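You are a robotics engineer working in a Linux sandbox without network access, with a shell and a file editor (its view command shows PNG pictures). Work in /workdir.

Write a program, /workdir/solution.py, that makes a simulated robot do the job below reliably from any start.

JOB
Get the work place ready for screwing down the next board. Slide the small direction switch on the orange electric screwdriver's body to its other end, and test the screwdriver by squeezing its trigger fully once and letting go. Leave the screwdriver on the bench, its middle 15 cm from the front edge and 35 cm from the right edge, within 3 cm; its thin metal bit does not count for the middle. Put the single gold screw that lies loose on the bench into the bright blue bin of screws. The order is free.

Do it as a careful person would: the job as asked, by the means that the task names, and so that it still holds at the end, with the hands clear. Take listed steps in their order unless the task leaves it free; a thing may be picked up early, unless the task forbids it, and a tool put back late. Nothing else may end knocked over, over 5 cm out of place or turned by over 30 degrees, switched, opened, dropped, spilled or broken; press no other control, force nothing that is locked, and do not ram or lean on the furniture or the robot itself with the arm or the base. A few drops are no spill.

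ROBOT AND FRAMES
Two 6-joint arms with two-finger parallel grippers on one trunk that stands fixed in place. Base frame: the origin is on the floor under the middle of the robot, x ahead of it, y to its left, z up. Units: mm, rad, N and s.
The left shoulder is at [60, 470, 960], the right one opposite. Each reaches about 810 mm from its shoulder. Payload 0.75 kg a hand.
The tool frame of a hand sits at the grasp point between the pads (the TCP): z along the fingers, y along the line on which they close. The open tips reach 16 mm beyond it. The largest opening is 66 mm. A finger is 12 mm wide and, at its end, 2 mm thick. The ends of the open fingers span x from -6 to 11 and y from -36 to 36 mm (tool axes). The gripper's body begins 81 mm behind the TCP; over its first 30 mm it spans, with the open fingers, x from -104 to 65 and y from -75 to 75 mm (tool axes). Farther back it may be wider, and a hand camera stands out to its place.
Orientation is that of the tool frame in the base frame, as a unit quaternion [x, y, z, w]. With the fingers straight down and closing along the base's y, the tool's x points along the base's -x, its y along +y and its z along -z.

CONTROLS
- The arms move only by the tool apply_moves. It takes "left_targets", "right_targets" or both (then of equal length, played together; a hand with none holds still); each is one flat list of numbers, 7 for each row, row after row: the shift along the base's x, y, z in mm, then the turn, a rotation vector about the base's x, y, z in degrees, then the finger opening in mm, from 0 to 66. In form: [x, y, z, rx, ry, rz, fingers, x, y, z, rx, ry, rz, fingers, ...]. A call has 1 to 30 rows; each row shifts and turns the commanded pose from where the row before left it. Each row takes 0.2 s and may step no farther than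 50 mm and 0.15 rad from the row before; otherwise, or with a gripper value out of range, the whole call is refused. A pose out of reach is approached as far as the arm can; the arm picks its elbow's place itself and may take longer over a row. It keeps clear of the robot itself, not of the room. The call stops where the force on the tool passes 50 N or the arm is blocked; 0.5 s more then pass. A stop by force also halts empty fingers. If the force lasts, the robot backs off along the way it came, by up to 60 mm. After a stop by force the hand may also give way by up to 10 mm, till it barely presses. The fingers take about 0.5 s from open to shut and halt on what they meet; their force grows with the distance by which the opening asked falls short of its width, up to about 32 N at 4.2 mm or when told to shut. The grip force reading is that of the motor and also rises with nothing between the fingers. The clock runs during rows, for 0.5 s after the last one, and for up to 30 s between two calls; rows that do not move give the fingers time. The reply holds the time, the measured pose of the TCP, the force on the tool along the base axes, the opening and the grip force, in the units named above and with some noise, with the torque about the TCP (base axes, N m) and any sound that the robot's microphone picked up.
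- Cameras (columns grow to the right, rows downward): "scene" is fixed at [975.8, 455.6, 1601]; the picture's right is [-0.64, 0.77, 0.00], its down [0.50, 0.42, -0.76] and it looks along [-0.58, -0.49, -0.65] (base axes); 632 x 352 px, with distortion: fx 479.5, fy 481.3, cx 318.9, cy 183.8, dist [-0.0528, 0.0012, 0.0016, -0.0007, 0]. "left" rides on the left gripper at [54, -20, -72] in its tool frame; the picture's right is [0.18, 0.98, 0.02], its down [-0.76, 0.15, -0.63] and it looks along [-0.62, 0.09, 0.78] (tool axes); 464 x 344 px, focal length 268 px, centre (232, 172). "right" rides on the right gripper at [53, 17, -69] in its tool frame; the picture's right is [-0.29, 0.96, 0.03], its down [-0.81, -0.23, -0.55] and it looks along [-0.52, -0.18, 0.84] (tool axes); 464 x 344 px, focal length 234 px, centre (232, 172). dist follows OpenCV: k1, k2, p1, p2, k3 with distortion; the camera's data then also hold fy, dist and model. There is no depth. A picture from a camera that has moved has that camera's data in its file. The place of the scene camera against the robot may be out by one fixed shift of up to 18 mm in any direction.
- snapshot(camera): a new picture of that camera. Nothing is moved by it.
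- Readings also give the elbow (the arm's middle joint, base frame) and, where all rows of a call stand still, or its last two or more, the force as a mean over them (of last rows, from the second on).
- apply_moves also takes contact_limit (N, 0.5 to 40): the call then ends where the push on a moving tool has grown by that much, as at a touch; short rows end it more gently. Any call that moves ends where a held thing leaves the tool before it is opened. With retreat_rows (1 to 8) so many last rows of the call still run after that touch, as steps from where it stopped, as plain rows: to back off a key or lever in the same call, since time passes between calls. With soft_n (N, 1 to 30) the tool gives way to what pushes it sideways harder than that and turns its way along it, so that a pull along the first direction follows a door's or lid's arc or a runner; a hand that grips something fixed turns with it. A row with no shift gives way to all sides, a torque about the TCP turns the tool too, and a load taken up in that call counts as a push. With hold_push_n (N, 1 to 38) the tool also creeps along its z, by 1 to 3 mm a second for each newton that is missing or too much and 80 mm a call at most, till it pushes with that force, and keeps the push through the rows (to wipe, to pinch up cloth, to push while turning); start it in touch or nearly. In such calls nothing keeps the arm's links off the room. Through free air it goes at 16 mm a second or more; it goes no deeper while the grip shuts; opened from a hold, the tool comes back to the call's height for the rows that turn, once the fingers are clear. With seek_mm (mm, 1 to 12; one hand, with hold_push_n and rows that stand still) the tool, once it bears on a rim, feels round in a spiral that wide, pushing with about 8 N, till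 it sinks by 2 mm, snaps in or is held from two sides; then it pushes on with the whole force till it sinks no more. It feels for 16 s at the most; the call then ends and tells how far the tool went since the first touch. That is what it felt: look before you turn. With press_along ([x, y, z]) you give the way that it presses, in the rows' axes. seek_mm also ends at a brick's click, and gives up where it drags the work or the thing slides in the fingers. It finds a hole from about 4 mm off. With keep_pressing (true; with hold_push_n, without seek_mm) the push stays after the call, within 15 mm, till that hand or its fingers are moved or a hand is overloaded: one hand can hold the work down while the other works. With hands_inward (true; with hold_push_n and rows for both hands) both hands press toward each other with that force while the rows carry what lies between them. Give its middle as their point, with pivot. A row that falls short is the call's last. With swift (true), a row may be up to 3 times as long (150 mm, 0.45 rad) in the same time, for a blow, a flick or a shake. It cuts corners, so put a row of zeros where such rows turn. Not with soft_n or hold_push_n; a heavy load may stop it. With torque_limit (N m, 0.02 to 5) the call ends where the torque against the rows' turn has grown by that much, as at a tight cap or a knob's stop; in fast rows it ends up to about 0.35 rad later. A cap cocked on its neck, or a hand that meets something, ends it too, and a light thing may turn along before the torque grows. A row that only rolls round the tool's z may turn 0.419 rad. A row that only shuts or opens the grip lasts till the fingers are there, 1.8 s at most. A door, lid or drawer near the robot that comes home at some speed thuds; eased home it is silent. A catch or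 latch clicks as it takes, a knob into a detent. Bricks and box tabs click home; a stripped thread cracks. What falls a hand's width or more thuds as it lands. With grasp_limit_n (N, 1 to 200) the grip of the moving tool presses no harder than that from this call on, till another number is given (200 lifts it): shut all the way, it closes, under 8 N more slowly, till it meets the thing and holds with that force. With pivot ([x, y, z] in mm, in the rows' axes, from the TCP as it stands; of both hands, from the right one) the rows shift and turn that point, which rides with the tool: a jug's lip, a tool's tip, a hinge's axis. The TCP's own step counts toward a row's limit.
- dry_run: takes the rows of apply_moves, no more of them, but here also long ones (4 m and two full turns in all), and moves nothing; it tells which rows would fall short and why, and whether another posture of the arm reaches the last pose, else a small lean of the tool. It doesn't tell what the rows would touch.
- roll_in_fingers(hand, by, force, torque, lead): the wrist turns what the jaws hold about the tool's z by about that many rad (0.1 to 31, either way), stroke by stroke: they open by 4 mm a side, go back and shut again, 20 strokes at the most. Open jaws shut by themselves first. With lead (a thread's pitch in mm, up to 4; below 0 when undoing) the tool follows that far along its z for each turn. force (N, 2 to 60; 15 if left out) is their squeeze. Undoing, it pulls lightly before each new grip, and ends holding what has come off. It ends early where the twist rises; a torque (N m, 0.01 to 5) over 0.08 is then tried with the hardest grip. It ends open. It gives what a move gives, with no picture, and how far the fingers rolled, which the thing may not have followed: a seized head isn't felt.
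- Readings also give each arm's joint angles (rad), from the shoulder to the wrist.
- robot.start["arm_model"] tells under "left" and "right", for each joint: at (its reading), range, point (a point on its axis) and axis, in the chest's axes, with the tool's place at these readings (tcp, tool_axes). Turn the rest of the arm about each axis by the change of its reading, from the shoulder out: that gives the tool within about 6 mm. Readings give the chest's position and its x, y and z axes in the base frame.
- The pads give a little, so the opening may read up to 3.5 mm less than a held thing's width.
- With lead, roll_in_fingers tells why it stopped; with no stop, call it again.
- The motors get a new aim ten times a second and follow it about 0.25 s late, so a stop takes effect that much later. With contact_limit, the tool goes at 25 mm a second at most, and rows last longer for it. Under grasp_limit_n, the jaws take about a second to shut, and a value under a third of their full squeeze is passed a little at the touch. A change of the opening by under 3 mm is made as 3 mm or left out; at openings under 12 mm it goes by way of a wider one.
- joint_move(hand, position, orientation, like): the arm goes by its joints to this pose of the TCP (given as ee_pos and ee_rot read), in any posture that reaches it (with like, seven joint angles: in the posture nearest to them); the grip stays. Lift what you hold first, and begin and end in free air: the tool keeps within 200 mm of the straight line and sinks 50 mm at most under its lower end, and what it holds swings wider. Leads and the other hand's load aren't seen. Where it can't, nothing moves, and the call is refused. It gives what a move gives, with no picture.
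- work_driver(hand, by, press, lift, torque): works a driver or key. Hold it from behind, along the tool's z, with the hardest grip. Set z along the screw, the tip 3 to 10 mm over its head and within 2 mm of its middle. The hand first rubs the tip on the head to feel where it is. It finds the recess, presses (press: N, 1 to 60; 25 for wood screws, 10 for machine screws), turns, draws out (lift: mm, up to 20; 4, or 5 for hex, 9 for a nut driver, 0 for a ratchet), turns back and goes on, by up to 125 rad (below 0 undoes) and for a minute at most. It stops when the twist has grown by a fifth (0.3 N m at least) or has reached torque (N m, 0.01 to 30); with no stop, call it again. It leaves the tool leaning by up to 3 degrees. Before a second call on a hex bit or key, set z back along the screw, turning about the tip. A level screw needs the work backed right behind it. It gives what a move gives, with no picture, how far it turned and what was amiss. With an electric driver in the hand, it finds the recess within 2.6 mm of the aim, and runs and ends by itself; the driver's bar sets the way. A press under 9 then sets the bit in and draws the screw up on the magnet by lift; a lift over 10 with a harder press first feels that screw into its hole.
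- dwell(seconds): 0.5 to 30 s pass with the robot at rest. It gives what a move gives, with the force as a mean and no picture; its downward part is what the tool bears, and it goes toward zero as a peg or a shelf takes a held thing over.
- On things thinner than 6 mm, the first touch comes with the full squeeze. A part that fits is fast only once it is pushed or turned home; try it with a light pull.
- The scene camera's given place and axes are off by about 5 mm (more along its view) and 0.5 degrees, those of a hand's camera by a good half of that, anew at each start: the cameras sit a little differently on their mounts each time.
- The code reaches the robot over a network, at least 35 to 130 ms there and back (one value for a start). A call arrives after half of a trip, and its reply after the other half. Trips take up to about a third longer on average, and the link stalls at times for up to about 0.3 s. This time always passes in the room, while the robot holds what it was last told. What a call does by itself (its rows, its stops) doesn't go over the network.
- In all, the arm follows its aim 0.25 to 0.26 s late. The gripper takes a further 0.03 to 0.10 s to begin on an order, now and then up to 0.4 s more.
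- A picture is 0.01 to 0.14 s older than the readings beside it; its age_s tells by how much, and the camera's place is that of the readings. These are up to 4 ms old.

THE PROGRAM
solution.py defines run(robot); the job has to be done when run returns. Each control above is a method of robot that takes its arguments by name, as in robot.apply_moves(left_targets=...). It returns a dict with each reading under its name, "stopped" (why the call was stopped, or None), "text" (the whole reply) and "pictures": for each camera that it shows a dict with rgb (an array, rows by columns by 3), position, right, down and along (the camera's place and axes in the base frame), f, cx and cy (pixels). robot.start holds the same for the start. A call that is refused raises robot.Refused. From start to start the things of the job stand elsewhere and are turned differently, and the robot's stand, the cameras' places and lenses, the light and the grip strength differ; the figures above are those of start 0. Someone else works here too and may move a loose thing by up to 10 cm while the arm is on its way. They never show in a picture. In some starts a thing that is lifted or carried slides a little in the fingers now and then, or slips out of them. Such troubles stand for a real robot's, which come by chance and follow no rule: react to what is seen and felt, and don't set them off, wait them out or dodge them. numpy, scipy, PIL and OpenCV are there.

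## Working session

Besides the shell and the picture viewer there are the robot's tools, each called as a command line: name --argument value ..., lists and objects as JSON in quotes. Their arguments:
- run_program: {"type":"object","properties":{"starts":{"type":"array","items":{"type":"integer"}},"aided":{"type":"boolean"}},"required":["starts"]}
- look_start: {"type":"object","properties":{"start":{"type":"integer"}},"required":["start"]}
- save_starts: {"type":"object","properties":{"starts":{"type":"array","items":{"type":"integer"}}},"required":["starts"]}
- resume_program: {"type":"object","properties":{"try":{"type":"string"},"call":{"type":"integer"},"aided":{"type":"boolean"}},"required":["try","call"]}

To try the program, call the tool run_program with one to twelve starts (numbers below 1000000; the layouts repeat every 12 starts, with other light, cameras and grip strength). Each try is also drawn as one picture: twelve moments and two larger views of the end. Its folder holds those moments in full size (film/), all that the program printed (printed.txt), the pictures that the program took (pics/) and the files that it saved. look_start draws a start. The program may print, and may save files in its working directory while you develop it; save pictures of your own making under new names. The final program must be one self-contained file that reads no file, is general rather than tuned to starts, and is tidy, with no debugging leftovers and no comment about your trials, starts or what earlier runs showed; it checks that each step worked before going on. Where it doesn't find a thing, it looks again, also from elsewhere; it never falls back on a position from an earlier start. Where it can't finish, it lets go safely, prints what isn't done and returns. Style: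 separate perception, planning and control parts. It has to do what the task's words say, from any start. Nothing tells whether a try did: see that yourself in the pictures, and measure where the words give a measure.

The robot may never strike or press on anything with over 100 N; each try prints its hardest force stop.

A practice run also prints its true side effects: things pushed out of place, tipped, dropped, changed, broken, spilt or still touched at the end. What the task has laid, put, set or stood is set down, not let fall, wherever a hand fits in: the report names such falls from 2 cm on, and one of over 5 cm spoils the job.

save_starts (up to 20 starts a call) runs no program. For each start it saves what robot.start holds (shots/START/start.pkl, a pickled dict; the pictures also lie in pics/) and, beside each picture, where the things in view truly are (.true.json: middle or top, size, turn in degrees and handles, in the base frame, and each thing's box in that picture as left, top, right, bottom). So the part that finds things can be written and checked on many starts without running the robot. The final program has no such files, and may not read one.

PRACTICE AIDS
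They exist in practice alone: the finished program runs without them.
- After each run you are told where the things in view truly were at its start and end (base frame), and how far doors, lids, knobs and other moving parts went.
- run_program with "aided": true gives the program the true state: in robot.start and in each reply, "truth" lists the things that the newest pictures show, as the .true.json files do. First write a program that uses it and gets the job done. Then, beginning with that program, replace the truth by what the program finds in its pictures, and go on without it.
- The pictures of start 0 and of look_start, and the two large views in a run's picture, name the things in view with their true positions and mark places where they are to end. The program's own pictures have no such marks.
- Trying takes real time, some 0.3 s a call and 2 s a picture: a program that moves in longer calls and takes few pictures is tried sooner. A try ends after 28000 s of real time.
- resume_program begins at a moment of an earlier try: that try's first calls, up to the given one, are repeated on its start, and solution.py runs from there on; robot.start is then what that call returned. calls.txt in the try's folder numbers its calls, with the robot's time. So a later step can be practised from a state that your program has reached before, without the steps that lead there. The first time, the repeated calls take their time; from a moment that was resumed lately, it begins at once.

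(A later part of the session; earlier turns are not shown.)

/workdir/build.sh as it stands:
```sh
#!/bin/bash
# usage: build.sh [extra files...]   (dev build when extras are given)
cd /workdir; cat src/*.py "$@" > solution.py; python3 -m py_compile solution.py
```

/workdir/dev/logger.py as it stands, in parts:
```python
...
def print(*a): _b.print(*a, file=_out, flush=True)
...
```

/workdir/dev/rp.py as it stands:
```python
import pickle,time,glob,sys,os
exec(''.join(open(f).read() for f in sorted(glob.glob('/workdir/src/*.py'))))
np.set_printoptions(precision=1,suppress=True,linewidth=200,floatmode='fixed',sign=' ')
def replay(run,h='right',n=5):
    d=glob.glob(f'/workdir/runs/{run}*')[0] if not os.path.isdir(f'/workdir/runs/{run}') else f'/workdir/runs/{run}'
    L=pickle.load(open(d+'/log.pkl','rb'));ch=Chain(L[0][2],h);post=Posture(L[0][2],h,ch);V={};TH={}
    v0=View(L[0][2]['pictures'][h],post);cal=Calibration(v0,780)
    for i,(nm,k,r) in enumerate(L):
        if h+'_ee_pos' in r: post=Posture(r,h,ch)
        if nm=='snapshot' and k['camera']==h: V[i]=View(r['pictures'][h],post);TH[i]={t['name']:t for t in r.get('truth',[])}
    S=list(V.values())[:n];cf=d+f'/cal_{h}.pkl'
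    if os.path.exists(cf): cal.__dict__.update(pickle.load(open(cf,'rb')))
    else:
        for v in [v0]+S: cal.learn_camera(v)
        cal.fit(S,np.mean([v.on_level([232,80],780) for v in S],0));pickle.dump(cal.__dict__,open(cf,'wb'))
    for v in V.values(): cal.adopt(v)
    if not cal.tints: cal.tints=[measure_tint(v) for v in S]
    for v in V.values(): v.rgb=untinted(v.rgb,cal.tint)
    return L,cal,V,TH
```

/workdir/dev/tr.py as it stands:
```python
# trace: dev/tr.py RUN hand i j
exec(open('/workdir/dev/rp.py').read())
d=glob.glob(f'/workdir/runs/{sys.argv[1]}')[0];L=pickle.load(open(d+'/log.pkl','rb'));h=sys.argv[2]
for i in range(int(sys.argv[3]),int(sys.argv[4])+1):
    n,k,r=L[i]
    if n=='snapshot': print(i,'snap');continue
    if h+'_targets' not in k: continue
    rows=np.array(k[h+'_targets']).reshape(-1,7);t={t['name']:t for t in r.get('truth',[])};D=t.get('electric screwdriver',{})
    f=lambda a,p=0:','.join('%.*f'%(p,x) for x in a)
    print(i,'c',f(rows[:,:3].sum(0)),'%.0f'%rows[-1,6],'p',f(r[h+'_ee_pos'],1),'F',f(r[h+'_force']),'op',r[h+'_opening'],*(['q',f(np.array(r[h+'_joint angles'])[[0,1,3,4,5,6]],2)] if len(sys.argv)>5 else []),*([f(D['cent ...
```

View /workdir/runs/023_start127/film.png

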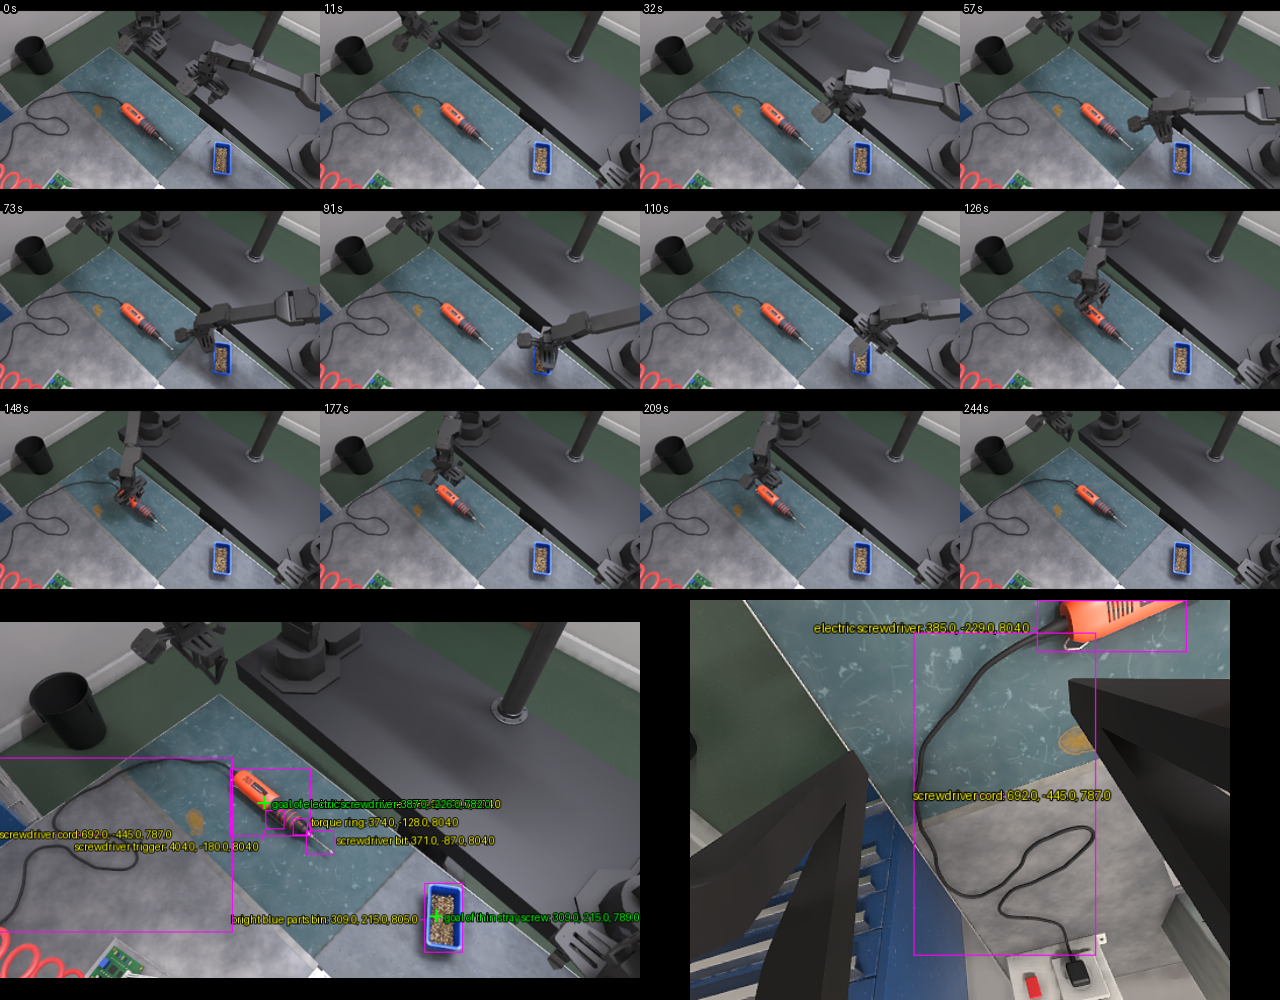

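```bash
cd /workdir && ./build.sh dev/logger.py; for d in runs/023_start*; do echo $d $(ls $d/pics | grep png | sed 's/.png//; s/_right/R/; s/_left/L/; s/_scene/S/' | tail -n +4 | tr '\n' ' '); done
```

```text
runs/023_start120 004R 006R 008R 011R 013R 016R 018R 022L 024L 027L 029L 032L 034L 036L 039L 041L 053L 085L 107L 109L 113R 120R 128R 152R 154R 162R 194R 196R 203R 211R 220R
runs/023_start121 003R 006R 008R 010R 013R 015R 018R 021R 023R 026R 030L 032L 035L 037L 040L 042L 044L 047L 049L 062L 089L 108L 110L 114R 121R 129R 150R 152R 160R 186R 188R 194R 203R 211R
runs/023_start122 003R 006R 008R 010R 013R 015R 018R 022L 024L 026L 029L 031L 034L 036L 039L 041L 053L 085L 103L 105L 109R 116R 125R 147R 149R 159R 195R 197R 203R 211R 220R
runs/023_start123 004R 006R 008R 011R 013R 016R 018R 022L 024L 027L 029L 032L 034L 036L 039L 041L 053L 082L 102L 104L 108R 115R 123R 163R 165R 174R 210R 212R 214R 215S 217R 219R 220S 222R 224R 230R 238R 246R
runs/023_start124 004R 006R 008R 011R 013R 016R 018R 022L 024L 027L 029L 032L 034L 036L 039L 041L 053L 077L 099L 102L 105R 112R 122R 146R 149R 156R 193R 195R 203R 210R 219R
runs/023_start125 004R 006R 008R 011R 013R 016R 018R 022L 024L 027L 029L 032L 034L 036L 039L 041L 053L 083L 102L 104L 108R 115R 124R 148R 151R 159R 190R 192R 198R 206R 214R
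runs/023_start126 003R 006R 008R 010R 013R 015R 018R 022L 024L 027L 029L 032L 034L 036L 039L 041L 053L 082L 102L 105L 108R 115R 124R 148R 151R 159R 189R 192R 198R 207R 215R
runs/023_start127 004R 005S 007R 009R 012R 014R 017R 019R 023L 025L 028L 030L 033L 035L 037L 040L 042L 054L 076L 096L 099L 103R 105R 106S 108R 110R 117R 125R 158R 160R 168R 195R 197R 204R 212R 220R
runs/023_start128 004R 006R 008R 011R 013R 016R 018R 022L 024L 027L 029L 032L 034L 036L 039L 041L 053L 076L 096L 098L 102R 109R 118R 144R 146R 154R 184R 186R 193R 200R 208R
runs/023_start129 003R 006R 008R 010R 013R 015R 018R 022L 024L 026L 029L 031L 033L 036L 039L 041L 054L 082L 102L 104L 108R 115R 124R 149R 152R 160R 187R 189R 197R 205R 213R
runs/023_start130 004R 006R 008R 011R 013R 016R 018R 022L 024L 027L 029L 032L 034L 036L 039L 041L 053L 081L 103L 106L 109R 116R 125R 152R 154R 162R 193R 195R 201R 210R 218R
runs/023_start131 003R 006R 008R 010R 013R 015R 018R 021R 023R 026R 030L 032L 035L 037L 040L 042L 044L 047L 049L 061L 085L 106L 108L 112R 119R 128R 152R 155R 163R 192R 194R 201R 210R 218R
```

run_program --starts '[127]' --aided true

```text
start 127: the program ran to its end; ended at 245 s after 189 calls; force stops 0; side effects: none; picture: runs/024_start127/film.png
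truly, at the start (base frame, mm): direction switch middle [429.0, -135.0, 828.0], slid to 0.0 (shut 0.0, open 9.0); screwdriver trigger middle [452.0, -91.0, 804.0], turned to -0.0 degrees (shut 0.0, open 6.0); electric screwdriver middle [432.0, -139.0, 804.0], turned -87.0 degrees; teal mat top [387.0, -236.0, 782.0], turned -87.0 degrees; thin stray screw middle [282.0, 131.0, 784.0], turned -87.0 degrees; bright blue parts bin middle [309.0, 215.0, 805.0], turned -142.0 degrees; screwdriver bit middle [422.0, 3.0, 804.0], turned to -0.0 degrees (shut 0.0, open 360.0); torque ring middle [424.0, -39.0, 804.0], turned to -0.0 degrees (shut -60.0, open 60.0)
truly, at the end (base frame, mm): screwdriver trigger middle [412.0, -170.0, 804.0], turned to -0.0 degrees (shut 0.0, open 6.0); electric screwdriver middle [393.0, -219.0, 804.0], turned -86.0 degrees; teal mat top [387.0, -236.0, 782.0], turned -87.0 degrees; thin stray screw middle [310.0, 220.0, 804.0], turned -119.0 degrees; bright blue parts bin middle [309.0, 215.0, 805.0], turned -142.0 degrees; torque ring middle [383.0, -118.0, 804.0], turned to -0.0 degrees (shut -60.0, open 60.0); power board middle [654.0, 377.0, 821.0], turned -84.0 degrees; screwdriver cord middle [693.0, -443.0, 787.0]; screwdriver bit middle [380.0, -77.0, 804.0], turned to -10983.2 degrees (shut 0.0, open 360.0); aluminium chassis plate middle [676.0, 355.0, 829.0], turned -84.0 degrees
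truly, parts that move: direction switch slides from 0 (shut) to 9 (open) mm: 0 at the start, 0 to 9 on the way, 9 at the end; screwdriver trigger turns from 0 (shut) to 6 (open) degrees: -0 at the start, -0 to 6 on the way, -0 at the end; screwdriver bit turns from 0 (shut) to 360 (open) degrees: -0 at the start, -10983.2 to -0 on the way, -10983.2 at the end; torque ring turns from -60 (shut) to 60 (open) degrees: -0 at the start, -0 to -0 on the way, -0 at the end; air screwdriver bit turns from 0 (shut) to 360 (open) degrees: 0 at the start, 0 to 0 on the way, 0 at the end
```

```bash
cd /workdir && ./build.sh; python3 dev/ev.py 024
```

```text
024_start127 calls 190 Fmax 31 drv +7,+7 dz +1,-3 screw [1, 5, 22] trig 39.9 clicks 2 DONE
```

```bash
cd /workdir && python3 - <<'E'
for r in ('023','024'):
    L=[l.split() for l in open(f'/workdir/runs/{r}_start127/calls.txt')]
    t=[float(l[1]) for l in L]
    print(r,' '.join(f"{L[i][0]}:{'S' if L[i][3]=='snapshot' else '%.1f'%(t[i]-t[i-1])}" for i in range(84,len(L))))
    print([l for l in L if len(l)>4])
E
python3 dev/tr.py 024_start127 right 106 135 q
python3 - <<'E'
import cv2,numpy as np
fs=['127/pics/004_right','127/pics/103_right','127/pics/110_right','127/pics/158_right','123/pics/210_right','123/pics/212_right','123/pics/222_right','123/pics/224_right']
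ims=[cv2.putText(cv2.imread(f'/workdir/runs/023_start{f}.png'),f.replace('/pics/',' ')[:7],(5,335),0,.7,(0,255,255),2) for f in fs]
cv2.imwrite('/workdir/pics/a.png',cv2.resize(np.vstack([np.hstack(ims[:4]),np.hstack(ims[4:])]),None,fx=.8,fy=.8,interpolation=cv2.INTER_AREA))
E
```

```text
023 85:S 86:2.2 87:S 88:S 89:1.9 90:S 91:1.8 92:S 93:3.6 94:1.2 95:1.3 96:1.0 97:1.0 98:S 99:1.1 100:1.0 101:1.0 102:1.0 103:1.0 104:1.0 105:S 106:2.5 107:1.0 108:1.0 109:1.0 110:1.0 111:1.5 112:1.6 113:1.4 114:1.4 115:1.0 116:1.0 117:1.0 118:1.0 119:1.1 120:1.0 121:1.0 122:1.1 123:1.0 124:1.0 125:1.0 126:1.0 127:1.0 128:1.0 129:1.0 130:1.7 131:1.0 132:2.4 133:3.6 134:S 135:1.2 136:S 137:2.1 138:1.0 139:1.4 140:1.2 141:1.1 142:1.0 143:S 144:1.1 145:1.0 146:1.0 147:1.0 148:1.0 149:1.0 150:1.1 151:1.0 152:1.0 153:1.2 154:1.0 155:1.0 156:1.8 157:1.8 158:1.9 159:1.8 160:1.8 161:1.0 162:1.0 163:1.0 164:1.7 165:2.0 166:1.0 167:S 168:1.0 169:S 170:3.7 171:1.5 172:1.2 173:1.0 174:1.0 175:S 176:1.0 177:1.1 178:1.0 179:1.0 180:1.0 181:1.0 182:1.0 183:S 184:3.0 185:2.0 186:1.0 187:1.0 188:2.3 189:3.6 190:S 191:2.5
[]
024 85:S 86:S 87:1.8 88:S 89:1.8 90:S 91:3.7 92:1.2 93:1.2 94:1.1 95:1.0 96:S 97:1.0 98:1.0 99:1.0 100:1.1 101:1.0 102:1.0 103:1.0 104:S 105:2.9 106:1.1 107:1.0 108:1.0 109:1.0 110:1.4 111:1.4 112:1.4 113:1.5 114:1.0 115:1.0 116:1.0 117:1.0 118:1.0 119:1.0 120:1.1 121:1.0 122:2.8 123:1.0 124:1.0 125:2.2 126:3.7 127:S 128:1.1 129:S 130:2.1 131:1.0 132:1.4 133:1.2 134:1.0 135:1.1 136:S 137:1.1 138:1.1 139:1.0 140:1.1 141:1.0 142:1.0 143:1.1 144:1.0 145:1.0 146:1.0 147:1.0 148:1.1 149:1.0 150:1.0 151:1.1 152:1.0 153:1.0 154:1.8 155:1.8 156:1.9 157:1.8 158:1.8 159:1.0 160:1.0 161:1.0 162:1.9 163:2.0 164:1.0 165:S 166:1.1 167:S 168:3.7 169:1.4 170:1.2 171:1.0 172:1.0 173:S 174:1.0 175:1.0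 176:1.0 177:1.0 178:1.0 179:1.0 180:1.1 181:S 182:3.6 183:2.0 184:1.0 185:1.0 186:2.3 187:3.6 188:S 189:2.5
[]
106 c 3,2,12 36 p 427.0,-136.7,808.8 F 7,6,-4 op 43.8 q 0.75,0.64,1.48,-0.03,0.95,2.26 431,-140,804 0.0
107 c 3,2,12 36 p 426.1,-137.5,809.1 F 7,6,-10 op 43.8 q 0.75,0.64,1.48,-0.03,0.96,2.26 430,-140,804 -0.0
108 c 3,2,12 36 p 426.8,-136.5,812.8 F 3,3,-17 op 43.8 q 0.75,0.63,1.48,-0.03,0.96,2.26 431,-139,808 0.0
109 c 0,-0,11 36 p 426.8,-137.2,822.7 F 1,-0,-18 op 43.8 q 0.75,0.61,1.48,-0.03,0.98,2.26 431,-140,818 0.0
110 c -10,-21,1 36 p 419.0,-152.9,830.1 F 17,16,-12 op 43.8 q 0.73,0.55,1.57,-0.03,0.95,2.25 423,-155,825 0.0
111 c -13,-26,-6 36 p 407.1,-180.0,827.2 F 16,15,-13 op 43.8 q 0.71,0.48,1.70,-0.03,0.88,2.22 411,-182,822 0.0
112 c -11,-20,-3 36 p 395.0,-199.3,825.8 F 15,14,-12 op 43.8 q 0.69,0.43,1.79,-0.02,0.85,2.20 399,-201,821 0.0
113 c -9,-22,-2 36 p 385.9,-222.0,827.3 F 15,12,-12 op 43.8 q 0.66,0.37,1.89,-0.02,0.81,2.17 389,-223,822 0.0
114 c -0,1,-6 36 p 388.1,-221.8,825.5 F 13,9,-9 op 43.8 q 0.66,0.37,1.90,-0.04,0.79,2.18 392,-223,820 0.0
115 c -2,0,-6 36 p 387.3,-220.6,825.6 F 5,4,-6 op 43.8 q 0.66,0.37,1.90,-0.03,0.79,2.17 391,-222,820 0.0
116 c -1,-1,-6 36 p 386.8,-220.5,825.4 F 0,-2,0 op 43.8 q 0.66,0.37,1.90,-0.03,0.79,2.17 391,-222,820 0.0
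117 c -1,-1,-6 36 p 384.0,-222.3,817.2 F -9,-8,-2 op 43.8 q 0.66,0.39,1.90,-0.03,0.79,2.17 388,-224,812 0.0
118 c 2,1,-5 36 p 385.1,-221.9,811.9 F -4,-4,-2 op 43.8 q 0.66,0.41,1.90,-0.03,0.78,2.18 389,-224,807 0.0
119 c 1,1,-4 36 p 385.5,-221.2,809.0 F -6,-6,2 op 43.8 q 0.66,0.41,1.90,-0.03,0.77,2.18 389,-223,804 0.0
120 c 0,-0,-2 36 p 387.5,-219.1,809.1 F 2,2,4 op 43.8 q 0.66,0.41,1.90,-0.03,0.75,2.17 391,-221,804 0.0
121 c -2,-2,-2 36 p 387.4,-219.1,809.0 F 2,3,4 op 43.8 q 0.66,0.41,1.90,-0.03,0.75,2.17 392,-221,804 0.0
122 c 0,0,0 66 p 387.4,-219.1,809.0 F 2,3,4 op 65.4 q 0.66,0.41,1.90,-0.03,0.75,2.17 392,-221,804 0.0
123 c 3,2,10 66 p 386.2,-219.6,809.1 F -2,-1,-5 op 65.4 q 0.66,0.41,1.90,-0.02,0.76,2.17 392,-221,804 0.0
124 c 3,2,10 66 p 388.5,-218.3,814.7 F 9,7,-6 op 65.4 q 0.66,0.40,1.90,-0.03,0.76,2.17 392,-221,804 0.0
125 c -0,-2,95 66 p 389.3,-219.1,906.9 F -1,0,-10 op 65.4 q 0.66,0.24,1.78,-0.02,1.04,2.17 392,-221,804 0.0
126 c -16,-9,20 66 p 375.4,-227.5,928.2 F 0,-1,-11 op 65.4 q 0.64,0.20,1.77,0.03,1.16,0.56 392,-221,804 0.0
127 snap
128 c -1,2,-1 66 p 377.1,-223.3,931.4 F 15,10,0 op 65.4 q 0.67,0.17,1.79,-0.03,1.11,0.61 392,-221,804 0.0
129 snap
130 c 0,0,0 42 p 377.5,-223.4,931.6 F 14,11,-0 op 41.4 q 0.67,0.17,1.79,-0.03,1.10,0.61 392,-221,804 0.0
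131 c 14,1,-22 42 p 388.2,-222.1,919.5 F -9,-7,0 op 41.4 q 0.65,0.20,1.79,-0.01,1.05,0.58 392,-221,804 0.0
132 c 3,1,-29 42 p 393.1,-220.4,894.4 F -0,1,6 op 41.4 q 0.65,0.26,1.80,-0.01,0.99,0.58 392,-221,804 0.0
133 c -2,-1,-15 42 p 390.5,-221.0,880.4 F 3,3,6 op 41.4 q 0.65,0.28,1.82,-0.00,0.97,0.57 392,-221,804 0.0
134 c 1,-0,-7 42 p 392.1,-221.4,873.6 F 3,2,6 op 41.4 q 0.65,0.29,1.83,-0.01,0.94,0.58 392,-221,804 0.0
135 c -1,0,-5 42 p 391.6,-221.8,868.7 F 3,1,6 op 41.4 q 0.65,0.30,1.84,-0.01,0.93,0.58 392,-221,804 0.0
```

View /workdir/pics/a.png

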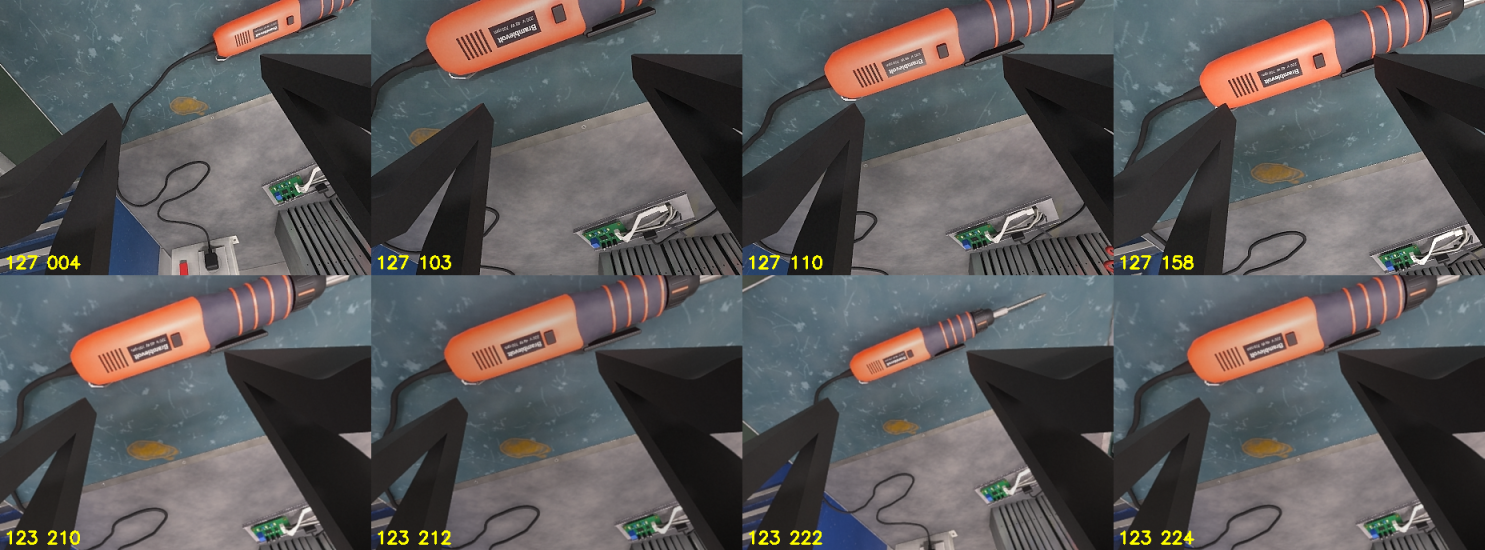

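```bash
cd /workdir && cat > solution.py <<'E'
def run(robot):
    s = robot.start
    print(s["stopped"], s["right_ee_pos"], s["right_force"], s["right_opening"])
E
```

```text
(no output)
```

resume_program --try "023_start127" --call 129 --aided true

```text
start 127: the program ran to its end; ended at 164 s after 0 calls; force stops 1, the hardest at 50 N; side effects: driver is still touched; picture: runs/025_start127/film.png
truly, at the start (base frame, mm): direction switch middle [429.0, -135.0, 828.0], slid to 0.0 (shut 0.0, open 9.0); screwdriver trigger middle [452.0, -91.0, 804.0], turned to -0.0 degrees (shut 0.0, open 6.0); electric screwdriver middle [432.0, -139.0, 804.0], turned -87.0 degrees; teal mat top [387.0, -236.0, 782.0], turned -87.0 degrees; thin stray screw middle [282.0, 131.0, 784.0], turned -87.0 degrees; bright blue parts bin middle [309.0, 215.0, 805.0], turned -142.0 degrees; screwdriver bit middle [422.0, 3.0, 804.0], turned to -0.0 degrees (shut 0.0, open 360.0); torque ring middle [424.0, -39.0, 804.0], turned to -0.0 degrees (shut -60.0, open 60.0)
truly, at the end (base frame, mm): direction switch middle [383.0, -224.0, 828.0], slid to 0.0 (shut 0.0, open 9.0); screwdriver trigger middle [406.0, -180.0, 804.0], turned to -0.0 degrees (shut 0.0, open 6.0); electric screwdriver middle [387.0, -228.0, 804.0], turned -87.0 degrees; teal mat top [387.0, -236.0, 782.0], turned -87.0 degrees; thin stray screw middle [308.0, 220.0, 805.0], turned -127.0 degrees; bright blue parts bin middle [309.0, 215.0, 805.0], turned -142.0 degrees; torque ring middle [378.0, -128.0, 804.0], turned to -0.0 degrees (shut -60.0, open 60.0); screwdriver bit middle [376.0, -86.0, 804.0], turned to 0.0 degrees (shut 0.0, open 360.0); screwdriver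 cord middle [692.0, -445.0, 787.0]; power board middle [654.0, 377.0, 821.0], turned -84.0 degrees; aluminium chassis plate middle [676.0, 355.0, 829.0], turned -84.0 degrees
truly, parts that move: direction switch slides from 0 (shut) to 9 (open) mm: 0 at the start, 0 to 0 on the way, 0 at the end; screwdriver trigger turns from 0 (shut) to 6 (open) degrees: -0 at the start, -0 to -0 on the way, -0 at the end; screwdriver bit turns from 0 (shut) to 360 (open) degrees: -0 at the start, -0 to -0 on the way, 0 at the end; torque ring turns from -60 (shut) to 60 (open) degrees: -0 at the start, -0 to -0 on the way, -0 at the end; air screwdriver bit turns from 0 (shut) to 360 (open) degrees: 0 at the start, 0 to 0 on the way, 0 at the end
None [383.3, -227.1, 808.7] [15.0, 14.4, 18.9] 43.8
```

resume_program --try "023_start127" --call 130 --aided true

```text
start 127: the program ran to its end; ended at 166 s after 0 calls; force stops 0; side effects: driver is still touched; picture: runs/026_start127/film.png
truly, at the start (base frame, mm): direction switch middle [429.0, -135.0, 828.0], slid to 0.0 (shut 0.0, open 9.0); screwdriver trigger middle [452.0, -91.0, 804.0], turned to -0.0 degrees (shut 0.0, open 6.0); electric screwdriver middle [432.0, -139.0, 804.0], turned -87.0 degrees; teal mat top [387.0, -236.0, 782.0], turned -87.0 degrees; thin stray screw middle [282.0, 131.0, 784.0], turned -87.0 degrees; bright blue parts bin middle [309.0, 215.0, 805.0], turned -142.0 degrees; screwdriver bit middle [422.0, 3.0, 804.0], turned to -0.0 degrees (shut 0.0, open 360.0); torque ring middle [424.0, -39.0, 804.0], turned to -0.0 degrees (shut -60.0, open 60.0)
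truly, at the end (base frame, mm): direction switch middle [383.0, -224.0, 828.0], slid to 0.0 (shut 0.0, open 9.0); screwdriver trigger middle [406.0, -180.0, 804.0], turned to -0.0 degrees (shut 0.0, open 6.0); electric screwdriver middle [387.0, -228.0, 804.0], turned -87.0 degrees; teal mat top [387.0, -236.0, 782.0], turned -87.0 degrees; bright blue parts bin middle [309.0, 215.0, 805.0], turned -142.0 degrees; torque ring middle [378.0, -128.0, 804.0], turned to -0.0 degrees (shut -60.0, open 60.0); screwdriver bit middle [376.0, -86.0, 804.0], turned to 0.0 degrees (shut 0.0, open 360.0); screwdriver cord middle [692.0, -445.0, 787.0]; power board middle [654.0, 377.0, 821.0], turned -84.0 degrees; aluminium chassis plate middle [676.0, 355.0, 829.0], turned -84.0 degrees
truly, parts that move: direction switch slides from 0 (shut) to 9 (open) mm: 0 at the start, 0 to 0 on the way, 0 at the end; screwdriver trigger turns from 0 (shut) to 6 (open) degrees: -0 at the start, -0 to -0 on the way, -0 at the end; screwdriver bit turns from 0 (shut) to 360 (open) degrees: -0 at the start, -0 to -0 on the way, 0 at the end; torque ring turns from -60 (shut) to 60 (open) degrees: -0 at the start, -0 to -0 on the way, -0 at the end
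None [383.2, -227.5, 809.0] [-2.2, -1.9, -1.7] 43.8
```

```bash
cd /workdir && ./build.sh dev/logger.py
```

```text
(no output)
```

run_program --starts '[123]' --aided true

```text
start 123: the program ran to its end; ended at 303 s after 246 calls; force stops 0; side effects: none; picture: runs/027_start123/film.png
truly, at the start (base frame, mm): screwdriver trigger middle [607.0, -270.0, 796.0], turned to -0.0 degrees (shut 0.0, open 6.0); electric screwdriver middle [589.0, -318.0, 796.0], turned -86.0 degrees; bright blue parts bin middle [590.0, 284.0, 797.0], turned 74.0 degrees; torque ring middle [578.0, -218.0, 796.0], turned to -0.0 degrees (shut -60.0, open 60.0); screwdriver bit middle [575.0, -177.0, 796.0], turned to -0.0 degrees (shut 0.0, open 360.0)
truly, at the end (base frame, mm): screwdriver trigger middle [556.0, -187.0, 796.0], turned to -0.0 degrees (shut 0.0, open 6.0); electric screwdriver middle [539.0, -237.0, 796.0], turned -83.0 degrees; teal mat top [547.0, -245.0, 774.0], turned -86.0 degrees; thin stray screw middle [591.0, 288.0, 798.0], turned -85.0 degrees; bright blue parts bin middle [590.0, 284.0, 797.0], turned 74.0 degrees; torque ring middle [524.0, -137.0, 796.0], turned to 0.0 degrees (shut -60.0, open 60.0); screwdriver bit middle [520.0, -96.0, 796.0], turned to -11912.9 degrees (shut 0.0, open 360.0)
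truly, parts that move: screwdriver trigger turns from 0 (shut) to 6 (open) degrees: -0 at the start, -0 to 6 on the way, -0 at the end; torque ring turns from -60 (shut) to 60 (open) degrees: -0 at the start, -0 to -0 on the way, 0 at the end; screwdriver bit turns from 0 (shut) to 360 (open) degrees: -0 at the start, -11912.9 to -0 on the way, -11912.9 at the end; direction switch slides from 0 (shut) to 9 (open) mm: 0 at the start, 0 to 9 on the way, 9 at the end; air screwdriver bit turns from 0 (shut) to 360 (open) degrees: 0 at the start, 0 to 0 on the way, 0 at the end
```

```bash
cd /workdir && ./build.sh; ls runs | tail -3; python3 dev/ev.py; python3 dev/reg.py $(ls runs | tail -1) 024
```

```text
025_start127
026_start127
027_start123
027_start123 calls 247 Fmax 34 drv -7,-1 dz +2,-3 screw [1, 4, 24] trig 38.9 clicks 2 DONE
024_start127 -KK--KKF-KKKCKKKKKKCK  B-B----BBBBBB  11 3 6 10 27 | false 3 4 2 5 4 3 4
027_start123 KK---KKKKCFKKK-KK-KK-KK-KKKKC-K-KKK BB-----B--B-B  13 8 20 35 | false 3 2 3 2 4 3 3 4 3 5 4 4 3 2 6
{'guess': 28, 'fit': 39, 'knob': 37, 'n': 52, 'collar': np.int64(4), 'ncollar': 4, 'bin': 13, 'false bin': 0, 'screw': 9, 'false screw': 22}
```

```bash
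cd /workdir && sed -n '126,133p' runs/023_start127/calls.txt; cat runs/025_start127/calls.txt | tail -3;  cat runs/026_start127/calls.txt | tail -3; python3 - <<'E'
for r in ('023','024'):
    L=[l.split() for l in open(f'/workdir/runs/{r}_start127/calls.txt')]
    t=[float(l[1]) for l in L]
    print(r,' '.join(f"{L[i][0]}:{'S' if L[i][3]=='snapshot' else '%.1f'%(t[i]-t[i-1])}" for i in range(1,84)))
E
cat > solution.py <<'E'
def run(robot):
    s = robot.start
    print(s["stopped"], s["right_ee_pos"], s["right_force"], s["right_opening"], s.get("text", "")[:200])
E
```

```text
126 161.3 s apply_moves
127 162.3 s apply_moves
128 163.3 s apply_moves
129 164.3 s apply_moves
130 166.0 s apply_moves
131 167.0 s apply_moves
132 169.4 s apply_moves
133 173.0 s apply_moves
127 162.3 s apply_moves
128 163.3 s apply_moves
129 164.3 s apply_moves
128 163.3 s apply_moves
129 164.3 s apply_moves
130 166.0 s apply_moves
023 2:1.6 3:S 4:S 5:1.9 6:S 7:1.3 8:S 9:2.3 10:S 11:3.7 12:S 13:2.7 14:S 15:3.3 16:S 17:5.3 18:1.8 19:S 20:1.8 21:S 22:2.1 23:S 24:4.1 25:S 26:3.3 27:S 28:1.7 29:S 30:2.3 31:S 32:5.6 33:S 34:2.5 35:S 36:2.3 37:2.4 38:1.6 39:1.0 40:1.0 41:1.0 42:1.0 43:1.0 44:1.1 45:S 46:1.0 47:1.0 48:1.1 49:1.0 50:1.0 51:1.0 52:1.2 53:1.0 54:1.0 55:1.7 56:1.1 57:1.1 58:1.6 59:1.5 60:1.4 61:1.4 62:1.4 63:S 64:1.0 65:1.1 66:1.0 67:1.0 68:1.0 69:1.0 70:1.0 71:1.0 72:1.0 73:2.1 74:2.2 75:1.2 76:1.0 77:2.1 78:2.0 79:2.4 80:S 81:1.5 82:S 83:2.8 84:3.0
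024 2:1.6 3:S 4:S 5:1.9 6:S 7:1.2 8:S 9:2.3 10:S 11:3.6 12:S 13:2.7 14:S 15:3.4 16:S 17:5.0 18:1.8 19:S 20:1.7 21:S 22:2.3 23:S 24:4.1 25:S 26:3.4 27:S 28:1.7 29:S 30:2.1 31:S 32:6.0 33:S 34:2.5 35:S 36:2.2 37:2.4 38:1.6 39:1.0 40:1.1 41:1.0 42:1.0 43:1.0 44:1.0 45:S 46:1.1 47:1.0 48:1.0 49:1.0 50:1.0 51:1.1 52:1.2 53:2.8 54:1.0 55:1.0 56:1.7 57:1.4 58:1.4 59:1.4 60:1.5 61:S 62:1.0 63:1.0 64:1.1 65:1.0 66:1.0 67:1.0 68:1.1 69:1.0 70:1.0 71:2.0 72:2.5 73:1.1 74:1.0 75:2.0 76:2.0 77:2.4 78:S 79:1.6 80:S 81:2.7 82:3.0 83:S 84:2.3
```

resume_program --try "023_start127" --call 124

```text
start 127: the program ran to its end; ended at 159 s after 0 calls; force stops 1, the hardest at 50 N; side effects: driver is still touched; picture: runs/028_start127/film.png
truly, at the start (base frame, mm): direction switch middle [429.0, -135.0, 828.0], slid to 0.0 (shut 0.0, open 9.0); screwdriver trigger middle [452.0, -91.0, 804.0], turned to -0.0 degrees (shut 0.0, open 6.0); electric screwdriver middle [432.0, -139.0, 804.0], turned -87.0 degrees; teal mat top [387.0, -236.0, 782.0], turned -87.0 degrees; thin stray screw middle [282.0, 131.0, 784.0], turned -87.0 degrees; bright blue parts bin middle [309.0, 215.0, 805.0], turned -142.0 degrees; screwdriver bit middle [422.0, 3.0, 804.0], turned to -0.0 degrees (shut 0.0, open 360.0); torque ring middle [424.0, -39.0, 804.0], turned to -0.0 degrees (shut -60.0, open 60.0)
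truly, at the end (base frame, mm): direction switch middle [384.0, -223.0, 828.0], slid to 0.0 (shut 0.0, open 9.0); screwdriver trigger middle [407.0, -179.0, 804.0], turned to -0.0 degrees (shut 0.0, open 6.0); electric screwdriver middle [388.0, -227.0, 804.0], turned -87.0 degrees; teal mat top [387.0, -236.0, 782.0], turned -87.0 degrees; thin stray screw middle [308.0, 220.0, 805.0], turned -127.0 degrees; bright blue parts bin middle [309.0, 215.0, 805.0], turned -142.0 degrees; torque ring middle [379.0, -127.0, 804.0], turned to -0.0 degrees (shut -60.0, open 60.0); screwdriver bit middle [377.0, -85.0, 804.0], turned to 0.0 degrees (shut 0.0, open 360.0); screwdriver cord middle [692.0, -444.0, 787.0]; power board middle [654.0, 377.0, 821.0], turned -84.0 degrees; aluminium chassis plate middle [676.0, 355.0, 829.0], turned -84.0 degrees
truly, parts that move: direction switch slides from 0 (shut) to 9 (open) mm: 0 at the start, 0 to 0 on the way, 0 at the end; screwdriver trigger turns from 0 (shut) to 6 (open) degrees: -0 at the start, -0 to -0 on the way, -0 at the end; screwdriver bit turns from 0 (shut) to 360 (open) degrees: -0 at the start, -0 to -0 on the way, 0 at the end; torque ring turns from -60 (shut) to 60 (open) degrees: -0 at the start, -0 to -0 on the way, -0 at the end; air screwdriver bit turns from 0 (shut) to 360 (open) degrees: 0 at the start, 0 to 0 on the way, 0 at the end
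None [384.0, -226.1, 809.1] [7.5, 8.1, 6.1] 43.8 clock: 159.3
left_ee_pos: [337.1, 414.1, 1038.0]
left_ee_rot: [-0.033, 0.999, -0.03, -0.026]
left_force: [1.5, -0.8, -6.7]
left_wrist_torque: [0.09, -0.01, 0.02]
left_opening: 65.7
left_grasp_force: 0
```

```bash
cd /workdir && ./build.sh
```

```text
(no output)
```

```bash
cd /workdir && cat > solution.py <<'E'
def run(robot):
    s = robot.start
    print(s["stopped"], [l for l in s.get("text", "").split("\n") if not any(k in l for k in ("chest", "elbow", "rot"))])
E
```

```text
(no output)
```

resume_program --try "023_start127" --call 55

```text
start 127: the program ran to its end; ended at 76 s after 0 calls; force stops 1, the hardest at 50 N; side effects: long screw is still touched; picture: runs/029_start127/film.png
truly, at the start (base frame, mm): direction switch middle [429.0, -135.0, 828.0], slid to 0.0 (shut 0.0, open 9.0); screwdriver trigger middle [452.0, -91.0, 804.0], turned to -0.0 degrees (shut 0.0, open 6.0); electric screwdriver middle [432.0, -139.0, 804.0], turned -87.0 degrees; teal mat top [387.0, -236.0, 782.0], turned -87.0 degrees; thin stray screw middle [282.0, 131.0, 784.0], turned -87.0 degrees; bright blue parts bin middle [309.0, 215.0, 805.0], turned -142.0 degrees; screwdriver bit middle [422.0, 3.0, 804.0], turned to -0.0 degrees (shut 0.0, open 360.0); torque ring middle [424.0, -39.0, 804.0], turned to -0.0 degrees (shut -60.0, open 60.0)
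truly, at the end (base frame, mm): screwdriver trigger middle [452.0, -91.0, 804.0], turned to -0.0 degrees (shut 0.0, open 6.0); electric screwdriver middle [432.0, -139.0, 804.0], turned -87.0 degrees; teal mat top [387.0, -236.0, 782.0], turned -87.0 degrees; thin stray screw middle [281.0, 127.0, 785.0], turned -120.0 degrees; bright blue parts bin middle [309.0, 215.0, 805.0], turned -142.0 degrees; screwdriver bit middle [422.0, 3.0, 804.0], turned to -0.0 degrees (shut 0.0, open 360.0); torque ring middle [424.0, -39.0, 804.0], turned to -0.0 degrees (shut -60.0, open 60.0); air screwdriver bit middle [672.0, 151.0, 790.0], turned to 0.0 degrees (shut 0.0, open 360.0); screwdriver cord middle [700.0, -423.0, 787.0]; aluminium chassis plate middle [676.0, 355.0, 829.0], turned -84.0 degrees; power board middle [654.0, 377.0, 821.0], turned -84.0 degrees
truly, parts that move: direction switch slides from 0 (shut) to 9 (open) mm: 0 at the start, 0 to 0 on the way, 0 at the end; screwdriver trigger turns from 0 (shut) to 6 (open) degrees: -0 at the start, -0 to -0 on the way, -0 at the end; screwdriver bit turns from 0 (shut) to 360 (open) degrees: -0 at the start, -0 to -0 on the way, -0 at the end; torque ring turns from -60 (shut) to 60 (open) degrees: -0 at the start, -0 to -0 on the way, -0 at the end; air screwdriver bit turns from 0 (shut) to 360 (open) degrees: 0 at the start, 0 to 0 on the way, 0 at the end
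stopped in row 5 (left hand): the force on the tool passed its limit at 50 N (the readings are from after the stop); the commanded pose is now the measured one ['clock: 76.2', 'left_ee_pos: [284.8, 125.7, 802.7]', 'left_force: [-0.4, 0.4, -1.0]', 'left_mean force: [-7.6, 9.22, 14.46]', 'left_wrist_torque: [-0.08, -0.13, -0.03]', 'left_opening: 1.8', 'left_grasp_force: 30.8', 'left_joint angles: [0.927, 0.616, 0.0, 1.588, 0.143, 1.216, 0.321]', 'right_ee_pos: [359.3, -422.2, 1034.1]', 'right_force: [-3.6, -2.8, -5.5]', 'right_mean force: [13.66, 3.52, 2.48]', 'right_wrist_torque: [0.16, -0.35, 0.05]', 'right_opening: 66.0', 'right_grasp_force: 0.1', 'right_joint angles: [0.168, -0.209, 0.0, 1.888, -0.014, 1.419, 0.162]', "left joints allow a turn about the tool's z of: [3.316, -2.618]", 'stops so far: 1, the hardest at 50 N', 'stopped in row 5 (left hand): the force on the tool passed its limit at 50 N (the readings are from after the stop); the commanded pose is now the measured one']
```

resume_program --try "023_start127" --call 130

```text
start 127: the program ran to its end; ended at 166 s after 0 calls; force stops 0; side effects: driver is still touched; picture: runs/030_start127/film.png
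truly, at the start (base frame, mm): direction switch middle [429.0, -135.0, 828.0], slid to 0.0 (shut 0.0, open 9.0); screwdriver trigger middle [452.0, -91.0, 804.0], turned to -0.0 degrees (shut 0.0, open 6.0); electric screwdriver middle [432.0, -139.0, 804.0], turned -87.0 degrees; teal mat top [387.0, -236.0, 782.0], turned -87.0 degrees; thin stray screw middle [282.0, 131.0, 784.0], turned -87.0 degrees; bright blue parts bin middle [309.0, 215.0, 805.0], turned -142.0 degrees; screwdriver bit middle [422.0, 3.0, 804.0], turned to -0.0 degrees (shut 0.0, open 360.0); torque ring middle [424.0, -39.0, 804.0], turned to -0.0 degrees (shut -60.0, open 60.0)
truly, at the end (base frame, mm): direction switch middle [383.0, -224.0, 828.0], slid to 0.0 (shut 0.0, open 9.0); screwdriver trigger middle [406.0, -180.0, 804.0], turned to -0.0 degrees (shut 0.0, open 6.0); electric screwdriver middle [387.0, -228.0, 804.0], turned -87.0 degrees; teal mat top [387.0, -236.0, 782.0], turned -87.0 degrees; bright blue parts bin middle [309.0, 215.0, 805.0], turned -142.0 degrees; torque ring middle [378.0, -128.0, 804.0], turned to -0.0 degrees (shut -60.0, open 60.0); screwdriver bit middle [376.0, -86.0, 804.0], turned to 0.0 degrees (shut 0.0, open 360.0); screwdriver cord middle [692.0, -445.0, 787.0]; power board middle [654.0, 377.0, 821.0], turned -84.0 degrees; aluminium chassis plate middle [676.0, 355.0, 829.0], turned -84.0 degrees
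truly, parts that move: direction switch slides from 0 (shut) to 9 (open) mm: 0 at the start, 0 to 0 on the way, 0 at the end; screwdriver trigger turns from 0 (shut) to 6 (open) degrees: -0 at the start, -0 to -0 on the way, -0 at the end; screwdriver bit turns from 0 (shut) to 360 (open) degrees: -0 at the start, -0 to -0 on the way, 0 at the end; torque ring turns from -60 (shut) to 60 (open) degrees: -0 at the start, -0 to -0 on the way, -0 at the end
None ['clock: 166.0', 'left_ee_pos: [337.1, 414.1, 1038.0]', 'left_force: [1.6, -0.8, -6.7]', 'left_mean force: [1.87, -1.24, -5.97]', 'left_wrist_torque: [0.06, 0.0, 0.05]', 'left_opening: 65.7', 'left_grasp_force: 0.1', 'left_joint angles: [0.15, -0.222, 0.0, 1.888, 0.07, 1.517, 0.211]', 'right_ee_pos: [383.2, -227.5, 809.0]', 'right_force: [-2.2, -1.9, -1.7]', 'right_mean force: [-2.64, -0.82, -0.47]', 'right_wrist_torque: [-0.01, -0.22, 0.04]', 'right_opening: 43.8', 'right_grasp_force: 9.6', 'right_joint angles: [0.649, 0.403, 0.0, 1.915, -0.014, 0.764, 2.145]', "right hand out of reach, approached as far as the arm can: row 1 (row 1: the arm can't take that pose from this posture; short by 0.0 mm and 0.07 rad)", "right joints allow a turn about the tool's z of: [0.873, -5.061]", 'stops so far: 1, the hardest at 50 N']
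```

```bash
cd /workdir && ./build.sh
```

```text
(no output)
```

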